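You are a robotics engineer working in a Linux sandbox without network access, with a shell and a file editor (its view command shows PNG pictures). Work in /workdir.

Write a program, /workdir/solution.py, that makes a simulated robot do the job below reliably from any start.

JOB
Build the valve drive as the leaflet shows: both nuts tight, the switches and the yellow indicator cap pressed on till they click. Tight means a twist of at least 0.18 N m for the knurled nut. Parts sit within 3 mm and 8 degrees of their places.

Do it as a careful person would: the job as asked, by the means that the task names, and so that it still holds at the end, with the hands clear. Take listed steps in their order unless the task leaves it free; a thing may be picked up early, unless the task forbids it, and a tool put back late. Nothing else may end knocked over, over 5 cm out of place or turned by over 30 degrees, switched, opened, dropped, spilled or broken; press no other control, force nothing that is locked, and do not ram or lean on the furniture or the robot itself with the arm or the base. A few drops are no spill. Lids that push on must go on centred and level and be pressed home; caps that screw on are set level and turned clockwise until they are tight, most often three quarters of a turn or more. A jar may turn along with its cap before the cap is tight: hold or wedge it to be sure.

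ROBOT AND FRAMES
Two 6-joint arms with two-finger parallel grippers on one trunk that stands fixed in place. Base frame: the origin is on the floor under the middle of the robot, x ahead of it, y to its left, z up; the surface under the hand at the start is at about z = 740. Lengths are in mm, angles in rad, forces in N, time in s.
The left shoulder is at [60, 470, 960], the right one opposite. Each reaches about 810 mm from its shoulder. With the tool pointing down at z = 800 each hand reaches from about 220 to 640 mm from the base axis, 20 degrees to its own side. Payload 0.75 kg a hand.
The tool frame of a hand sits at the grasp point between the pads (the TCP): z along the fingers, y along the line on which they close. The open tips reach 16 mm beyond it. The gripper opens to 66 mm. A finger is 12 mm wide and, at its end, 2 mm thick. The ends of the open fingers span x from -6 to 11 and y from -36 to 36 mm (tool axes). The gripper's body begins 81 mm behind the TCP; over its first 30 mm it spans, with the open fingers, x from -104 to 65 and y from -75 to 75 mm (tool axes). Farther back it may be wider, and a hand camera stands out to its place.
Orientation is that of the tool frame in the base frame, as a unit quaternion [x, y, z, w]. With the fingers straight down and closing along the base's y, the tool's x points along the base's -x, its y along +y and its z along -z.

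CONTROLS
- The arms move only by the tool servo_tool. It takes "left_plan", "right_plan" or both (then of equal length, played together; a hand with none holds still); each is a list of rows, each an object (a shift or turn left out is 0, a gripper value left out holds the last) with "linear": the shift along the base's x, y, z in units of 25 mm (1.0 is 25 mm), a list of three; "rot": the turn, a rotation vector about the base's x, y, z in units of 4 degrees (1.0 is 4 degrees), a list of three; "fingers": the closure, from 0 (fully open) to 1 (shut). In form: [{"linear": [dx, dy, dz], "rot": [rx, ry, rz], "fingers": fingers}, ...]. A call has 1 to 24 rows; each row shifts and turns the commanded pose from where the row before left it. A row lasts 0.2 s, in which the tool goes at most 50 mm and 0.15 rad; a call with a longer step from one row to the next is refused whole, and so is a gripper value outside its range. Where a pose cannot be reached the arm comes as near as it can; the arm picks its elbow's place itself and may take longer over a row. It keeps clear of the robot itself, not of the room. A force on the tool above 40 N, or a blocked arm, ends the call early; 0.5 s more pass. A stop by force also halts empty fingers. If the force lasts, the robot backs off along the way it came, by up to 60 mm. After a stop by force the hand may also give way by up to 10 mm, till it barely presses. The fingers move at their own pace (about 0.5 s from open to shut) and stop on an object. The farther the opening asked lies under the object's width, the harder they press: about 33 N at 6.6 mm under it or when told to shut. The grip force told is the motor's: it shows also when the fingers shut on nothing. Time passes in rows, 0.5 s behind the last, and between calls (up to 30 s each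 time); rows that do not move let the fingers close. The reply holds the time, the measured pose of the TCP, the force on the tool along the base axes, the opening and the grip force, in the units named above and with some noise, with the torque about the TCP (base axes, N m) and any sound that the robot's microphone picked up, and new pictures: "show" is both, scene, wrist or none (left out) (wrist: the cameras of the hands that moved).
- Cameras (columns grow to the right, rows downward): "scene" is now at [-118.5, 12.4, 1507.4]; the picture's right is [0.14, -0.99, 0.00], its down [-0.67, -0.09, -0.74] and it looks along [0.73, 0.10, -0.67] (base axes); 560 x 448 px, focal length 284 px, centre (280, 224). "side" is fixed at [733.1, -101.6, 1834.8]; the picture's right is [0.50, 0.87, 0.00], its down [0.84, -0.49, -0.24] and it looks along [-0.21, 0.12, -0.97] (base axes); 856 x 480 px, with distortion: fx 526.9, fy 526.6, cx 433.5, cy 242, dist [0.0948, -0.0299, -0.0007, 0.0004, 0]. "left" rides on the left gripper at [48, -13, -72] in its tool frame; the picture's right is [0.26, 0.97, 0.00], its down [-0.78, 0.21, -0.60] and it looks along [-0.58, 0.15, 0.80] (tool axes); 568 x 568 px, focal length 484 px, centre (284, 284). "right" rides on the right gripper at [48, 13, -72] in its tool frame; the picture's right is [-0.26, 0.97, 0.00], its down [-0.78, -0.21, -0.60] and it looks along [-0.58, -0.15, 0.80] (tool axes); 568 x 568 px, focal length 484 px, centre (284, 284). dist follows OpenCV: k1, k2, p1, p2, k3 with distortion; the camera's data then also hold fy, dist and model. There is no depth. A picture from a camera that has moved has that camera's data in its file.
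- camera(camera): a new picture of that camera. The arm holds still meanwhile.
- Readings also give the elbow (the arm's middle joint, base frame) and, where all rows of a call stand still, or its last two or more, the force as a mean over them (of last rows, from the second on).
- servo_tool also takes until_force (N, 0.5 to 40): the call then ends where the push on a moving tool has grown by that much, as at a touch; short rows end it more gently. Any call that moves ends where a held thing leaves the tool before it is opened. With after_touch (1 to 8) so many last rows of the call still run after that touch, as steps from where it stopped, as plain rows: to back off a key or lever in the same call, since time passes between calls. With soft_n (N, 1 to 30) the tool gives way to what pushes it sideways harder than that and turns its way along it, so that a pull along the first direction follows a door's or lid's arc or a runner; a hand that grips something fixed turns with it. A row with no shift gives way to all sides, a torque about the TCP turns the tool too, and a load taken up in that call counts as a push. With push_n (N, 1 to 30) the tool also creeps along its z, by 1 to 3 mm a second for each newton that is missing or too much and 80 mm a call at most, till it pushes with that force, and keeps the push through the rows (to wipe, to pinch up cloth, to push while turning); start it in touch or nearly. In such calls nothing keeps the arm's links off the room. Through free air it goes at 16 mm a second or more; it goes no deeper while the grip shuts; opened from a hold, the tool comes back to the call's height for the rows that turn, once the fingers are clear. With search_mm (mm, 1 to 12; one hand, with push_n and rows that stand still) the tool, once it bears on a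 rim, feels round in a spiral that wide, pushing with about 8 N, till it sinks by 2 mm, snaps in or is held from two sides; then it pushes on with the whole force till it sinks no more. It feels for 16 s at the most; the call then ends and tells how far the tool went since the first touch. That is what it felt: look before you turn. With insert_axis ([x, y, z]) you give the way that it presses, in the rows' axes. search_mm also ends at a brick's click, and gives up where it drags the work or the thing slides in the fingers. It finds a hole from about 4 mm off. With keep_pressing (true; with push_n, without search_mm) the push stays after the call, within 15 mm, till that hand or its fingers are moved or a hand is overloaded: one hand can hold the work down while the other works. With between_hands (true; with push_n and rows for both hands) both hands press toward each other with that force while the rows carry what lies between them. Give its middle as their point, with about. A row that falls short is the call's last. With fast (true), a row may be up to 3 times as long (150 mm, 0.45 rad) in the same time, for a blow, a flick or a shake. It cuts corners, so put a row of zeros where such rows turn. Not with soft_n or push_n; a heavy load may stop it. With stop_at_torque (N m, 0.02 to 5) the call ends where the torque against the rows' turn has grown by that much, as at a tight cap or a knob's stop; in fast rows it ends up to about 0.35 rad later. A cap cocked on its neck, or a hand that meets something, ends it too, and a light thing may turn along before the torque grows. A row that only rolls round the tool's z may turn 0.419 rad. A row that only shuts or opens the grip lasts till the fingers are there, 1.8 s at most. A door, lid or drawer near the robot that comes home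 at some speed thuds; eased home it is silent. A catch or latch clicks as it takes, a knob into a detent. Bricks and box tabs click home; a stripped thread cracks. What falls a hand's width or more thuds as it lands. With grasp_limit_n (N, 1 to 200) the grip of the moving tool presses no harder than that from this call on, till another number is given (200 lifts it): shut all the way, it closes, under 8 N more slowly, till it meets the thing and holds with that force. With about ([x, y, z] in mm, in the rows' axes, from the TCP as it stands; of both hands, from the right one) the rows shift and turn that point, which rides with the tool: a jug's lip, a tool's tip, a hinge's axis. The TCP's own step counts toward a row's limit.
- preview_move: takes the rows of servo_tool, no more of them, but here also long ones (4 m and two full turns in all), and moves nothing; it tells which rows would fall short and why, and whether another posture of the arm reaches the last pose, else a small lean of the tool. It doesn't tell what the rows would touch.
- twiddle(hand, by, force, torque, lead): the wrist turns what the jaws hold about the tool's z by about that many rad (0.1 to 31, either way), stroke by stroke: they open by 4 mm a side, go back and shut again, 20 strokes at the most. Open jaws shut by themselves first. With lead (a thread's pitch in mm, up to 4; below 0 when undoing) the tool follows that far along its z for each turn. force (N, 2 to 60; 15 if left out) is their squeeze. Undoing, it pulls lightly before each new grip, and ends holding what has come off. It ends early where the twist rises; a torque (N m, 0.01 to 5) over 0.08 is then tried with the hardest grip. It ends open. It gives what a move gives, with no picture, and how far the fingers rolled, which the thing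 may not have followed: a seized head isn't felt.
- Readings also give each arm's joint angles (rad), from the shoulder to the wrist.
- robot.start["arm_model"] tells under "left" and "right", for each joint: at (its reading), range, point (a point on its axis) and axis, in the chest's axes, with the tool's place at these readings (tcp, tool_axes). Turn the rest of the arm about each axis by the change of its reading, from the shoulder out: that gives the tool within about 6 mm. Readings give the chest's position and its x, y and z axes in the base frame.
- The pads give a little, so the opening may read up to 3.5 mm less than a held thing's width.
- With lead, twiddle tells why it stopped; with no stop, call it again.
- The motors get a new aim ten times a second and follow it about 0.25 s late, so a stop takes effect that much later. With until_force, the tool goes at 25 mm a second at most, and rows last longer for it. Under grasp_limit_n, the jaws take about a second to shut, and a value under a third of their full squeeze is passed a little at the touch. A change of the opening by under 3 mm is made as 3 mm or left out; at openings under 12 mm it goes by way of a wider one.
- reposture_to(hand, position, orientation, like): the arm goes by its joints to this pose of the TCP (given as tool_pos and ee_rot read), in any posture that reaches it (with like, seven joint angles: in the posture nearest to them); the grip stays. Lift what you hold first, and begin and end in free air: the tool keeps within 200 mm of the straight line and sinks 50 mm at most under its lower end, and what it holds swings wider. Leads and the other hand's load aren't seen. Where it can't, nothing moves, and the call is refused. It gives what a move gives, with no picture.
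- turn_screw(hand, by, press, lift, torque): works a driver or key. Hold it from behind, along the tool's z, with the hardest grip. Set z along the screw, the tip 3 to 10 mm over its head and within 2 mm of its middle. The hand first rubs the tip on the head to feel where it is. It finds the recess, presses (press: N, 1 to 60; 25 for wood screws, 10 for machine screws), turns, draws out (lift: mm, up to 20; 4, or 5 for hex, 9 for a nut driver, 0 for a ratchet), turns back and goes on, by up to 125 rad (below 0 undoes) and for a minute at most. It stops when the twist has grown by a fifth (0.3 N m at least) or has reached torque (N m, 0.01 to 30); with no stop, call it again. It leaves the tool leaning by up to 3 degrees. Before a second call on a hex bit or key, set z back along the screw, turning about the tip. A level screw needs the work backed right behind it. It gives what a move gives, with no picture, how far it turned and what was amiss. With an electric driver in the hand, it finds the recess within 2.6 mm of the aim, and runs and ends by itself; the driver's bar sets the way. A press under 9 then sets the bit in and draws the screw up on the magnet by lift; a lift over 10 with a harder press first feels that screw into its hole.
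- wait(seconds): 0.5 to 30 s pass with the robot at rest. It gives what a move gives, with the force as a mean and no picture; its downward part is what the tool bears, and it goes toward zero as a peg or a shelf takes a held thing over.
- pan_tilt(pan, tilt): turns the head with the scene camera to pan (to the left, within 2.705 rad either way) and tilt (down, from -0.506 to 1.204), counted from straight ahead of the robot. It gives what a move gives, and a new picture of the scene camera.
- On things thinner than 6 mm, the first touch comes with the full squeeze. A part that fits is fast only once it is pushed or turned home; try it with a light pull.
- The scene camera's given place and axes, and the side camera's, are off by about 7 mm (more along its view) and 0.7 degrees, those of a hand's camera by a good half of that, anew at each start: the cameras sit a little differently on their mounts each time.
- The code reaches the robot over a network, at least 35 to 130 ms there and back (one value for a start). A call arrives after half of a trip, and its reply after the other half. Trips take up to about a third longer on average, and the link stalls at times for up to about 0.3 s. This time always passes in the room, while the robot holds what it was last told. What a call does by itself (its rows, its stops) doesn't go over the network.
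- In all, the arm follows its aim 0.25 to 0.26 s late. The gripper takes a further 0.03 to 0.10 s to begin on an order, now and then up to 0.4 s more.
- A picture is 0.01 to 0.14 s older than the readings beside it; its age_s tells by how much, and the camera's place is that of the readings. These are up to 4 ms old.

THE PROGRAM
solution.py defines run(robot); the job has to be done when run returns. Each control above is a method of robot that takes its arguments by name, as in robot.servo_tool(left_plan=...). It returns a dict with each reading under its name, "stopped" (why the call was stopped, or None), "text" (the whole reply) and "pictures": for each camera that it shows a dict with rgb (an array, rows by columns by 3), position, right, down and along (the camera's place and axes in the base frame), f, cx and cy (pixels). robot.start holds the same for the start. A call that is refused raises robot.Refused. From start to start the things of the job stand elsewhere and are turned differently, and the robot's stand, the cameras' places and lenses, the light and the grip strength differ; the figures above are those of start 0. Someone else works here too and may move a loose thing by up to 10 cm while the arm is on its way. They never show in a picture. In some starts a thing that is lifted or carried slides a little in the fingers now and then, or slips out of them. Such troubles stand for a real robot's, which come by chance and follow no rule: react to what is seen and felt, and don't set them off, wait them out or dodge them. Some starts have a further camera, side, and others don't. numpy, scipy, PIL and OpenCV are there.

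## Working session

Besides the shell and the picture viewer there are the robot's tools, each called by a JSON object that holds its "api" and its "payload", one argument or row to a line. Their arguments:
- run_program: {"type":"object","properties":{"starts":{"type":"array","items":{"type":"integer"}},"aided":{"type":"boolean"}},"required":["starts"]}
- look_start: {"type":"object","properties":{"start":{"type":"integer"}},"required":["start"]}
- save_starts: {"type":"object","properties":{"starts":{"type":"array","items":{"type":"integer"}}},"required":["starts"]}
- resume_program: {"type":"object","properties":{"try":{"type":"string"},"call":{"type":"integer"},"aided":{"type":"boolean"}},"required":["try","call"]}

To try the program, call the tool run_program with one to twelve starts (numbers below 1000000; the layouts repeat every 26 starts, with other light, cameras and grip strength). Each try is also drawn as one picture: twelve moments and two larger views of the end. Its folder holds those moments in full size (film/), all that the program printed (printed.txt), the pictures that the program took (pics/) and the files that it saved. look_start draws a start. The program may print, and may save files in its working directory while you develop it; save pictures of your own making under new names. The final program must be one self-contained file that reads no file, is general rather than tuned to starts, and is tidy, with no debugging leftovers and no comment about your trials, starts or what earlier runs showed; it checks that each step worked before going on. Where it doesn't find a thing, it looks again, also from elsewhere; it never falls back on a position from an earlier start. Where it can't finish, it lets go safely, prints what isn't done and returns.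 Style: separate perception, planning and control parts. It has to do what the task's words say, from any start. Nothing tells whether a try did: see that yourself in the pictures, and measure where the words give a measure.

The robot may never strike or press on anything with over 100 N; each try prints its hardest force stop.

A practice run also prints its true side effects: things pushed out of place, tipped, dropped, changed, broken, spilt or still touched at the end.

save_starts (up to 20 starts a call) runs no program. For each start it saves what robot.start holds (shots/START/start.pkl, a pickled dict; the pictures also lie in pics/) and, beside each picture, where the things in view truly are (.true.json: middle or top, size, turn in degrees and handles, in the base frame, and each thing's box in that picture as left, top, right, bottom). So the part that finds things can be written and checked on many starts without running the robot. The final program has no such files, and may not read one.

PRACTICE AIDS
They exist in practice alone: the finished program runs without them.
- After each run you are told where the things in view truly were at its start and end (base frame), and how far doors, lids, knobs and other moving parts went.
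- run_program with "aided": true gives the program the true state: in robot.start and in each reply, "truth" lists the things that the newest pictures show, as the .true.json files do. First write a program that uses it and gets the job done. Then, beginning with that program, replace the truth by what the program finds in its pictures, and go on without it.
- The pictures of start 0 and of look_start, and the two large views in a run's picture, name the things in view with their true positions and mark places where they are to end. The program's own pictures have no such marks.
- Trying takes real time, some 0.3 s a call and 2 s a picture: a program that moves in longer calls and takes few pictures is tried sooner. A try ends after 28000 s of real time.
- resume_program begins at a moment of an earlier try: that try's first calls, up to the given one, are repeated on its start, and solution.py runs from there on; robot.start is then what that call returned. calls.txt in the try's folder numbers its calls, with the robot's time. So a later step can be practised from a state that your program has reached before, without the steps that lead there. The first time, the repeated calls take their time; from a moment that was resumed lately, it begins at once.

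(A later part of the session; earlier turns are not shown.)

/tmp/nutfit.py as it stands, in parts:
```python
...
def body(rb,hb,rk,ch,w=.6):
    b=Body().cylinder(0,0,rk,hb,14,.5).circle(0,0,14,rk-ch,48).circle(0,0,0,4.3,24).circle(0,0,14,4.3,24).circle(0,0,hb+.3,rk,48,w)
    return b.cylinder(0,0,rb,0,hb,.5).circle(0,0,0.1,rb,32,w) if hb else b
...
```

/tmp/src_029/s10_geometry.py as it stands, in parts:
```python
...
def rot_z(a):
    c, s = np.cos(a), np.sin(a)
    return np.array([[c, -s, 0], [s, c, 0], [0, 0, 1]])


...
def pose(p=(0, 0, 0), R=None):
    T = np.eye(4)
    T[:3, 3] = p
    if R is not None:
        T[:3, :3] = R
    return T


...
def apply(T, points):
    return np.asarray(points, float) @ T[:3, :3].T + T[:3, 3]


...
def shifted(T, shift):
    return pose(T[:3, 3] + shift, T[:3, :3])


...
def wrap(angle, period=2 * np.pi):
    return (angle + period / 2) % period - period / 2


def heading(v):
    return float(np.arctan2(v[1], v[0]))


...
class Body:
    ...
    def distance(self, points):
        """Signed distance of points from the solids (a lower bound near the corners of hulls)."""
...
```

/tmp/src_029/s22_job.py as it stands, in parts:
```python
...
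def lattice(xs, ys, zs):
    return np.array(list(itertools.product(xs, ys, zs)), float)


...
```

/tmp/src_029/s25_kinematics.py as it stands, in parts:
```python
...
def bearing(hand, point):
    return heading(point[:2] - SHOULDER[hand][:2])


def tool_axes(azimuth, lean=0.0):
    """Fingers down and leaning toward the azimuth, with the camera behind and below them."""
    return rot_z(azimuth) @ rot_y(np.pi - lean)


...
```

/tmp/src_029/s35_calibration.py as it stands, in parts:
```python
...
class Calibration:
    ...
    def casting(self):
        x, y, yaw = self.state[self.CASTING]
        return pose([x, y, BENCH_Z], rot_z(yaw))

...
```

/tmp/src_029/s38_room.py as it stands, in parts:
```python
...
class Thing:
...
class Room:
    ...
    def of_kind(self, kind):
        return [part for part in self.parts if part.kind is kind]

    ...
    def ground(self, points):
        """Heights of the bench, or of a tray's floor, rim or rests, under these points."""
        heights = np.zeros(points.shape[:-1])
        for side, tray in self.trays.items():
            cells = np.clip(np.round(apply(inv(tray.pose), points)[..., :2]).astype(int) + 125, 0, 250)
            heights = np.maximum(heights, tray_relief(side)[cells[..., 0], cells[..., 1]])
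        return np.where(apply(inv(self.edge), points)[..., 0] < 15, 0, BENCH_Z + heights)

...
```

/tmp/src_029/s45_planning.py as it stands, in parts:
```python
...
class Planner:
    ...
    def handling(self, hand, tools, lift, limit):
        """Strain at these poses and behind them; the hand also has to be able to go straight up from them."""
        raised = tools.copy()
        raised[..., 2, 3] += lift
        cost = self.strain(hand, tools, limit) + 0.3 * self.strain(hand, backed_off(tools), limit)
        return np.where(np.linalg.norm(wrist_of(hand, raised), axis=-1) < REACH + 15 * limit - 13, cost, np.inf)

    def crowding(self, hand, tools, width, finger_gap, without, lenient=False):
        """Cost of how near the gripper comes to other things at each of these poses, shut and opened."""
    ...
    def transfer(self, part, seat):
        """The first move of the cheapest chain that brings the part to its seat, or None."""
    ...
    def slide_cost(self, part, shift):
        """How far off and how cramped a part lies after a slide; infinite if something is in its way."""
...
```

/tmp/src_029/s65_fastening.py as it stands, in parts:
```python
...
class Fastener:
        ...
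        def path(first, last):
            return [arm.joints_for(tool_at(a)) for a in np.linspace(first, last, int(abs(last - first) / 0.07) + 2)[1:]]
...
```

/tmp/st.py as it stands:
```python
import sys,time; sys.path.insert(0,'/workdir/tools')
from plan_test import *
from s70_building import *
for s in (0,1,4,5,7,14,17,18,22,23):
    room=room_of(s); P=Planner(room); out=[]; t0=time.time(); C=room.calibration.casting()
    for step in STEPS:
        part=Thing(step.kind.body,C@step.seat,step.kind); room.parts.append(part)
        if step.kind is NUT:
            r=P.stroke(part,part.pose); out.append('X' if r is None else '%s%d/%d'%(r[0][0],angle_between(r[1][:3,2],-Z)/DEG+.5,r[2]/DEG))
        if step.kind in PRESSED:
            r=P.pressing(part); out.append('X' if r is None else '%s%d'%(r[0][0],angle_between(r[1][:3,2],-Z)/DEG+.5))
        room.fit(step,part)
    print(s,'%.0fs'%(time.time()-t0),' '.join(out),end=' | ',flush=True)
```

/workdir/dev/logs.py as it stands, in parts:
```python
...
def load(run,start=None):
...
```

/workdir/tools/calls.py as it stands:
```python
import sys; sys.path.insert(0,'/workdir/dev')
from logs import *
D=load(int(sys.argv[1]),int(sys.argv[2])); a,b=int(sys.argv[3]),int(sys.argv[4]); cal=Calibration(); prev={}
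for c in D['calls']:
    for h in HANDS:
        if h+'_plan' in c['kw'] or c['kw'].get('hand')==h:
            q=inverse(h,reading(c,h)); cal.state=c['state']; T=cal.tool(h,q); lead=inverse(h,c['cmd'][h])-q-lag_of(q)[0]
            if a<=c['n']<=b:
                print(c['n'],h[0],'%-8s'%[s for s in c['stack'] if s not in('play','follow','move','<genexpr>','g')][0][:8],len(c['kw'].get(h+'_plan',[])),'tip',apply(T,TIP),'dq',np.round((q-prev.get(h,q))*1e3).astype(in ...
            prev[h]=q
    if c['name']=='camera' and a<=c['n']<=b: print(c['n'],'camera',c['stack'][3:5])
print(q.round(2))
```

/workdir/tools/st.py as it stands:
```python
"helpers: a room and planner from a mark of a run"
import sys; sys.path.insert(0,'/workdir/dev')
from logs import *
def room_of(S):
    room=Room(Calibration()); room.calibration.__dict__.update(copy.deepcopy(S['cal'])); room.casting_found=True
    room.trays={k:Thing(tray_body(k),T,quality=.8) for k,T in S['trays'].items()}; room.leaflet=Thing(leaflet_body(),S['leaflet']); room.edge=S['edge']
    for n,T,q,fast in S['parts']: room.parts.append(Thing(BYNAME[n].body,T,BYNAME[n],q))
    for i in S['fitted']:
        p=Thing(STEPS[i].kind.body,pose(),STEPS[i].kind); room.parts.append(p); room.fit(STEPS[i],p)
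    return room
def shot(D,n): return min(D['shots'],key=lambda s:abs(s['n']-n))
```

View /tmp/m.png

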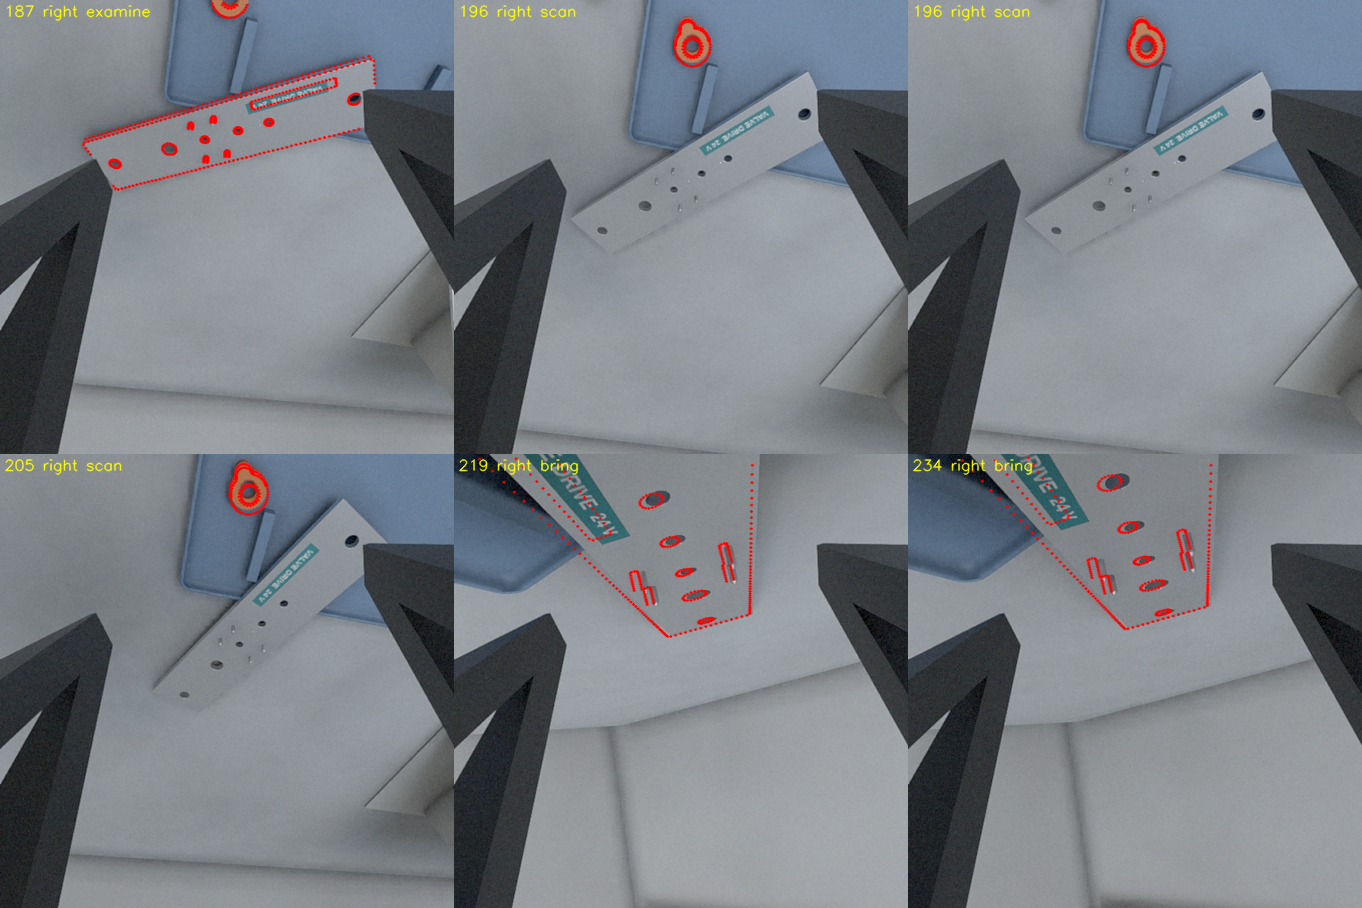

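```bash
cd /workdir; cat > /tmp/t25.py <<'E'
import sys; sys.path.insert(0,'/workdir/tools')
from st import *
D=load(29,129); print(sorted(D['marks']))
for m in (183,213,224,239):
    room=room_of(D['marks'][m]); P=Planner(room)
    if not room.of_kind(TOP_PLATE):
        sh=shot(D,m-1); T=[T for n,T in sh['parts'] if n=='top plate']; 
        if not T: print(m,'none'); continue
        room.parts.append(Thing(TOP_PLATE.body,T[0],TOP_PLATE,.8))
    part=room.of_kind(TOP_PLATE)[0]; print(m,part.pose[:3,3],heading(part.pose[:3,0])/DEG,part.pose[2,:2], 'tray',apply(inv(room.trays['right'].pose),part.pose[:3,3]))
    corners=apply(part.pose,part.corners); opening=50
    for turn in (90,270):
        back=rot_z(heading(part.pose[:3,0])+turn*DEG)@X
        if not np.isfinite(P.slide_cost(part,-31*back)): continue
        for aside in (-3,-2,-1,0,1,2,3):
            length=40
            place=part.middle+(((corners-part.middle)@back).max()+HOOK_GAP+2)*back+aside*25*np.cross(Z,back)
            track=lattice(range(-length-8,9,2),(-25,25),[0])@rot_z(-heading(back))
            place[2],heights=room.ground(place+track).max(),np.arange(4,24)
            inside=apply(inv(part.pose),place-14*back+heights[:,None]*Z); catch=heights[part.body.distance(inside)<0]
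            out=[]
            for lean in range(8,53,6):
                az=bearing('right',place); R=tool_axes(az+wrap(heading(back)-az,np.pi),lean*DEG); T=pose(place+(1.5+5*np.sin(lean*DEG))*Z-R@TIP,R)
                tools=np.array([shifted(T,-s*length*back) for s in (0,.5,1)])
                out.append('%.1f/%.1f'%(P.handling('right',tools,30,1.0).max(),P.crowding('right',tools,50,0,part).max()))
            print(' ',aside,place.round(),catch,out[3:])
    t=P.transfer(part,room.calibration.casting()@STEPS[7].rest); print(' transfer',t and apply(t.grasp,TIP))
E
python3 /tmp/t25.py; python3 tools/calls.py 29 129 219 223 | cut -c1-150
```

```text
[40, 59, 77, 99, 120, 140, 162, 183, 207, 213, 224, 228, 239, 241]
183 [ 631.9 -167.   750.5] -58.829046721898926 [-0.1 -0.1] tray [116.7 -69.   10.5]
  -3 [ 703. -212.  740.] [4 5 6 7 8] ['inf/0.0', '0.7/0.0', '0.6/0.0', 'inf/0.0', 'inf/0.1']
  -2 [ 690. -191.  740.] [5 6 7 8 9] ['inf/0.0', '0.3/0.0', '0.8/0.8', 'inf/2.8', 'inf/inf']
  -1 [ 677. -169.  740.] [ 7  8  9 10 11] ['inf/inf', '0.1/inf', '0.9/inf', 'inf/inf', 'inf/inf']
  0 [ 664. -148.  749.] [4] ['inf/0.8', '0.1/1.0', '0.9/1.2', 'inf/1.5', 'inf/2.5']
  1 [ 651. -127.  749.] [4 5] ['inf/2.5', '0.1/2.5', '1.0/2.5', 'inf/2.5', 'inf/3.7']
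  2 [ 638. -105.  749.] [4 5 6 7] ['inf/2.5', '0.1/2.5', '1.0/2.5', 'inf/2.5', 'inf/3.2']
  3 [625. -84. 749.] [4 5 6 7 8] ['inf/2.5', '0.1/2.5', '0.9/2.5', 'inf/2.5', 'inf/2.5']
 transfer None
213 none
224 [ 639.7 -155.3  750.2] -26.56329121074051 [-0.1 -0. ] tray [126.9 -58.   10.2]
  -3 [ 724. -156.  740.] [4 5 6 7 8] ['inf/0.0', 'inf/0.0', 'inf/0.0', 'inf/0.0', 'inf/0.0']
  -2 [ 701. -145.  740.] [ 6  7  8  9 10] ['inf/0.0', 'inf/0.0', 'inf/0.0', 'inf/0.0', 'inf/0.2']
  -1 [ 679. -133.  740.] [ 8  9 10 11 12] ['inf/0.0', 'inf/0.0', 'inf/0.2', 'inf/0.3', 'inf/2.7']
  0 [ 657. -122.  749.] [4 5] ['inf/2.5', 'inf/2.5', 'inf/2.5', '0.3/2.5', '0.1/2.5']
  1 [ 634. -111.  749.] [4 5 6 7] ['inf/0.4', '0.7/0.1', '0.0/0.1', '0.0/0.1', '0.2/0.3']
  2 [ 612. -100.  749.] [5 6 7 8] ['0.7/2.5', '0.0/2.5', '0.0/2.5', '0.1/2.5', '0.4/2.7']
  3 [590. -89. 749.] [ 6  7  8  9 10] ['0.0/0.6', '0.0/0.7', '0.0/0.8', '0.2/1.0', '0.5/2.3']
 transfer None
239 [ 639.9 -155.4  750.2] -26.57524613847961 [-0.1 -0. ] tray [129.1 -56.1  10.2]
  -3 [ 724. -156.  740.] [4 5 6 7 8] ['inf/0.0', 'inf/0.0', 'inf/0.0', 'inf/0.0', 'inf/0.0']
  -2 [ 702. -145.  740.] [ 6  7  8  9 10] ['inf/0.0', 'inf/0.0', 'inf/0.0', 'inf/0.0', 'inf/0.0']
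  -1 [ 679. -134.  740.] [ 8  9 10 11 12] ['inf/0.0', 'inf/0.0', 'inf/0.0', 'inf/0.1', 'inf/2.7']
  0 [ 657. -122.  749.] [4 5] ['inf/2.5', 'inf/2.5', 'inf/2.5', '0.3/2.5', '0.1/2.5']
  1 [ 635. -111.  749.] [4 5 6 7] ['inf/1.2', '0.7/1.3', '0.0/1.4', '0.0/1.6', '0.2/1.9']
  2 [ 612. -100.  749.] [5 6 7 8] ['0.7/2.5', '0.0/2.5', '0.0/2.5', '0.1/2.5', '0.4/2.7']
  3 [590. -89. 749.] [ 6  7  8  9 10] ['0.0/2.5', '0.0/2.5', '0.0/2.5', '0.2/2.5', '0.5/3.7']
 transfer [-21.7  -0.1   4.1]
219 camera ['pick', 'bring']
220 r pick     3 tip [ 623.1 -146.1  780.9] dq [-20  26 -37   0 -12 -14] lead [ -1  13  13 -15 -10  16] F [-10 -10   3] 61.0  
221 r pick     4 tip [ 633.8 -147.6  756.8] dq [-14  84 -85  -2 -16 -13] lead [ -5   9  29 -19 -17  28] F [-12 -10   6] 61.0  
222 r settle   2 tip [ 635.5 -151.7  757.9] dq [ -5   4 -12   0  14   2] lead [ -1   5  22 -11  -7  12] F [-6 -6  3] 61.0  
223 r settle   1 tip [ 636.  -151.2  758.1] dq [ 0 -2  3 -2 -5  8] lead [ 2  7 12 -7 -3  4] F [2 2 1] 61.0  
[-0.  -0.4  2.1 -0.1  1.4 -0.1]
```

```bash
cd /workdir; ls; wc -l src/*; ls runs | tail -15; cat dev/wrapper.py; diff -rq src /tmp/src_029
```

```text
dev
pics
runs
shots
solution.py
src
start0
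tools
      0 src/__pycache__
    248 src/s10_geometry.py
    213 src/s20_models.py
    136 src/s22_job.py
     82 src/s25_kinematics.py
    279 src/s30_tracking.py
     91 src/s35_calibration.py
    129 src/s38_room.py
     59 src/s40_finding.py
    285 src/s42_spotting.py
    431 src/s45_planning.py
    266 src/s50_arm.py
    282 src/s55_eyes.py
    210 src/s60_handling.py
    196 src/s65_fastening.py
    110 src/s70_building.py
   3017 total
027_start98
027_start99
028_start104
029_start106
029_start108
029_start110
029_start111
029_start112
029_start115
029_start117
029_start118
029_start122
029_start123
029_start126
029_start129
import sys; sys.path.insert(0,'/workdir/dev')
from full import *
def run(robot): go(robot,limit=2300)wc: src/__pycache__: Is a directory
```

```bash
cd /workdir; cat src/s60_handling.py
```

```text
from s55_eyes import *  # LINK

# =====================================================================================
# Control: picking parts up, setting them down and guiding them onto their seats
# =====================================================================================

HOVER = 5.0              # between a held part and the top of its guide


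class Handler:
    def __init__(self, eyes):
        self.eyes, self.planner = eyes, eyes.planner
        self.room, self.calibration = eyes.room, eyes.calibration
        self.picked_at = None
        self.misses = 0                  # how often in a row the fingers have not got hold of a part
        self.balks = 0                   # how often in a row a part has not come down where it was to stand

    def pick(self, part, transfer):
        """Look at the part from behind the grasp, grip it and lift it."""
        arm, width = self.eyes.use(transfer.hand), transfer.width
        opening = min(width + 2 * PICK_GAP, FULL_OPENING)
        for _ in range(3):
            planned = transfer.tool(part)
            arm.travel(*self.planner.lookout(arm.hand, planned, opening))
            if not self.eyes.inspect(self.eyes.snap(arm), part):
                self.fail(arm, planned, "the %s is not where it was" % part.kind.name)
            tool = transfer.tool(part)
            log("look", gap(tool, planned) * [1, 1, 1, 57, 57, 57], part.quality)  # LINK
            if not self.planner.can_grip(arm.hand, tool, width, PICK_GAP, part):
                raise Setback("the %s cannot be gripped as planned" % part.kind.name)
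            if norm(gap(tool, planned)[:3]) < 9:
                break
        self.misses += 1
        arm.move(backed_off(tool, 30), opening=opening)
        if not (arm.move(tool, 12) and arm.settle(tool, side=1.3, height=1.0, turn=1.5 * DEG)):
            off = apply(arm.tool, TIP) - apply(tool, TIP)
            if arm.stopped or off[2] > 2.3 or norm(off[:2]) > 2.8 + part.kind.radius / 50:
                log("at grasp", gap(arm.tool, tool) * [1, 1, 1, 57, 57, 57], arm.force)  # LINK
                arm.move(backed_off(tool))
                self.fail(arm, tool, "the fingers did not get round the %s" % part.kind.name)
        in_hand = inv(arm.tool) @ part.pose
        arm.grip(0)
        log("closed", arm.opening, width, gap(arm.tool, tool) * [1, 1, 1, 57, 57, 57])  # LINK
        if not width - 4 < arm.opening < width + 0.3:
            arm.grip(opening)
            arm.move(backed_off(tool))
            self.fail(arm, tool, "the fingers did not close on the %s" % part.kind.name)
        arm.held, arm.width, part.fast, self.picked_at, self.misses = part, width, False, arm.tool, 0
        arm.in_hand = arm.gripped = centred(in_hand, inv(transfer.grasp))
        arm.move(shifted(arm.tool, self.room.lift(part, part.pose, HOVER) * Z), 12)
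        self.eyes.check_hold(arm, self.eyes.snap(arm))
        return arm

    def fail(self, arm, tool, reason):
        self.planner.shunned.append((arm.hand, tool))
        raise Setback(reason)

    def release(self, arm, finger_gap):
        """Open the fingers and go back to where the part can be seen."""
        part, opening = arm.held, min(arm.width + 2 * finger_gap, FULL_OPENING)
        part.pose, arm.held = arm.tool @ arm.in_hand, None
        arm.grip(opening)
        T, wide = self.planner.lookout(arm.hand, arm.tool, opening)
        arm.move(T, 14)
        if wide > opening:
            arm.grip(wide)

    def placement(self, arm, goals, finger_gap):
        return self.planner.placement(arm.hand, arm.held, arm.in_hand, arm.width, goals, finger_gap)

    def rest_among(self, arm, goals):
        return self.placement(arm, [as_held(arm.held.kind, arm.in_hand, goal) for goal in goals], PICK_GAP)

    def set_down(self, arm, goals):
        """Stand the held part in one of these poses, or else back where it came from."""
        part = arm.held
        for _ in range(3):
            goal, gripped = self.rest_among(arm, goals), arm.gripped
            if goal is None:
                goal = self.rest_among(arm, self.planner.resting_poses(part))
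            tool = self.picked_at if goal is None else goal @ inv(arm.in_hand)
            arm.travel(shifted(tool, 22 * Z))
            self.eyes.check_hold(arm, self.eyes.snap(arm))
            if arm.gripped is gripped:
                break
        tool = tool if goal is None else goal @ inv(arm.in_hand)
        arm.move(shifted(tool, 5 * Z), 10)
        for depth in (1.5, 4.0, 6.5):
            arm.move(shifted(tool, -depth * Z), 4, free=False)
            log("down", depth, gap(arm.tool, tool) * [1, 1, 1, 57, 57, 57])  # LINK
            if arm.stopped or arm.tool[2, 3] > tool[2, 3] - depth + 1.5:
                break
        self.balks = self.balks + 1 if arm.tool[2, 3] > tool[2, 3] + 7 else 0
        if 0 < self.balks < 3:
            self.fail(arm, tool, "the %s did not come down to the bench" % part.kind.name)
        self.release(arm, PICK_GAP)
        part.pose = toppled(part.kind, part.pose if goal is None else goal)
        self.eyes.inspect(self.eyes.snap(arm), part)

    def drag(self, part):
        """Slide a part a little nearer or into the open, with the fingertips behind it; False if there is no way."""
        self.misses = 0
        if not self.eyes.examine(part):
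            raise Setback("the %s is not where it was" % part.kind.name)
        plan = self.planner.hooking(part)
        if plan is None:
            return False
        hand, tool, opening, pull = plan
        arm = self.eyes.use(hand)
        arm.travel(shifted(tool, 30 * Z), opening)
        log("drag", hand, angle_between(tool[:3, 2], -Z) / DEG, pull)  # LINK
        if arm.move(tool, 10):
            arm.settle(tool, side=3.0, height=1.5, turn=3 * DEG)
        if arm.stopped or norm(apply(arm.tool, TIP) - apply(tool, TIP)) > 5:
            arm.move(shifted(tool, 30 * Z))
            self.fail(arm, tool, "the fingers did not get behind the %s" % part.kind.name)
        arm.move(shifted(tool, pull), 6, free=False)
        slid = (arm.tool[:3, 3] - tool[:3, 3]) @ unit(pull) - HOOK_GAP
        part.pose = shifted(part.pose, max(slid, 0) * unit(pull))
        arm.move(shifted(arm.tool, -4 * unit(pull)), 6, free=False)
        arm.move(shifted(arm.tool, 30 * Z), 12)
        self.room.lose(part)             # it has turned and tilted on its way, so it has to be found anew
        self.room.trays[part.kind.side].quality = 0.0
        return True

    def over(self, arm, rest, height):
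        """The tool's pose with the held part at this height over its place (casting's frame)."""
        return self.calibration.casting() @ shifted(rest, (height - rest[2, 3]) * Z) @ inv(arm.in_hand)

    def height(self, arm):
        return self.room.on_casting(arm.tool @ arm.in_hand)[2, 3]

    def look_down(self, arm):
        picture = self.eyes.snap(arm)
        self.eyes.check_hold(arm, picture)
        self.calibration.loosen(0.4)
        return self.eyes.learn_casting(picture)

    def bring_over(self, arm, step):
        """Carry the held part to high over its seat; the pose (casting's frame) in which it is to be put on."""
        for _ in range(4):
            goal, gripped = self.placement(arm, [self.calibration.casting() @ step.rest], RELEASE_GAP), arm.gripped
            if goal is None:
                raise Setback("the %s cannot be put on as it is held" % step.kind.name)
            rest = self.room.on_casting(goal)
            arm.travel(self.over(arm, rest, max(self.room.top() + 12, step.entries[0] + OVERHEAD)))
            self.look_down(arm)
            if arm.gripped is gripped:
                break
        return rest

    def lower(self, arm, rest, height, stride, free=False):
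        arm.move(self.over(arm, rest, height), stride, free=free)
        log("lower", height - rest[2, 3], gap(self.room.on_casting(arm.tool @ arm.in_hand), rest) * [1, 1, 1, 57, 57, 57], arm.force, arm.stopped or "")  # LINK

    def thread(self, arm, step, rest, leeway):
        """Lower the held part onto its guides, helping it in where it catches; False if it stays caught."""
        floor, foot = rest[2, 3], arm.in_hand[:3, 3]
        stages = [(max(entry - 7, floor - 2), (entry - 1.5 + max(entry - 7, floor)) / 2, 4) for entry in step.entries]
        if step.entries[-1] > floor + 20:
            stages.append((step.entries[-1] - 15, step.entries[-1] - 11, 6))
        for height, passed, stride in stages + [(floor - 2, floor + 2.5, 8)]:
            if self.height(arm) > height + 2.8:
                self.lower(arm, rest, height, stride)
            if self.height(arm) > passed + leeway:
                arm.push(-8 * Z, foot)
                log("helped", gap(self.room.on_casting(arm.tool @ arm.in_hand), rest) * [1, 1, 1, 57, 57, 57], arm.force)  # LINK
                if self.height(arm) > passed + leeway:
                    return False
        return True

    def put_on(self, arm, step):
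        """Guide the held part onto its place, trying anew beside where it catches. It stays in the fingers."""
        rest, gripped, hover = self.bring_over(arm, step), arm.gripped, step.entries[0] + HOVER
        for attempt in range(8):
            aimed = shifted(rest, (0, 0, 1.0, 1.0, 1.0, 1.8, 1.8, 1.8)[attempt] * rot_z(2.2 * attempt) @ X)
            self.lower(arm, aimed, hover + 1, 10, True)
            blocked, in_view = self.height(arm) > hover + 8, self.look_down(arm)
            slipped = arm.gripped is not gripped and norm(gap(self.over(arm, rest, hover), arm.tool)[3:]) > 5 * DEG
            if not (blocked or slipped):
                arm.settle(self.over(arm, aimed, hover), arm.in_hand[:3, 3], side=1.0, height=2.5)
                log("aim", attempt, gap(self.room.on_casting(arm.tool @ arm.in_hand), rest) * [1, 1, 1, 57, 57, 57])  # LINK
                arm.clicked = False
                done = self.thread(arm, step, aimed, 0.2 * attempt)
                self.calibration.loosen(0.5)
                if done:
                    return
                self.lower(arm, aimed, hover + 6, 10)
                arm.sync()
            stuck = blocked or attempt in (2, 5, 7)
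            if stuck or slipped or not in_view:
                log("anew", blocked, slipped, in_view)  # LINK
                self.lower(arm, self.room.on_casting(arm.tool @ arm.in_hand), self.room.top() + 12, 12, True)
                if stuck:
                    self.planner.shunned.append((arm.hand, self.over(arm, rest, rest[2, 3])))
                if stuck or not in_view:
                    self.eyes.relocate_casting(arm.hand)
                rest, gripped = self.bring_over(arm, step), arm.gripped
        self.fail(arm, self.over(arm, rest, rest[2, 3]), "the %s does not go onto its seat" % step.kind.name)

    def free_hands(self):
        """Set down what is held, and take the fingers up out of whatever they are near."""
        for arm in self.eyes.arms.values():
            if arm.held:
                arm.move(shifted(arm.tool, self.room.lift(arm.held, arm.held.pose, HOVER) * Z), 12)
                self.set_down(arm, self.planner.resting_poses(arm.held))
            elif self.room.clearance(apply(arm.tool, arm.skin(arm.opening))).min() < 8:
                if arm.opening < FULL_OPENING - 1 and self.room.clearance(apply(arm.tool, arm.skin(arm.opening))).min() < 1:
                    arm.grip(arm.opening + 2 * RELEASE_GAP)
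                arm.move(backed_off(arm.tool), 14)
```

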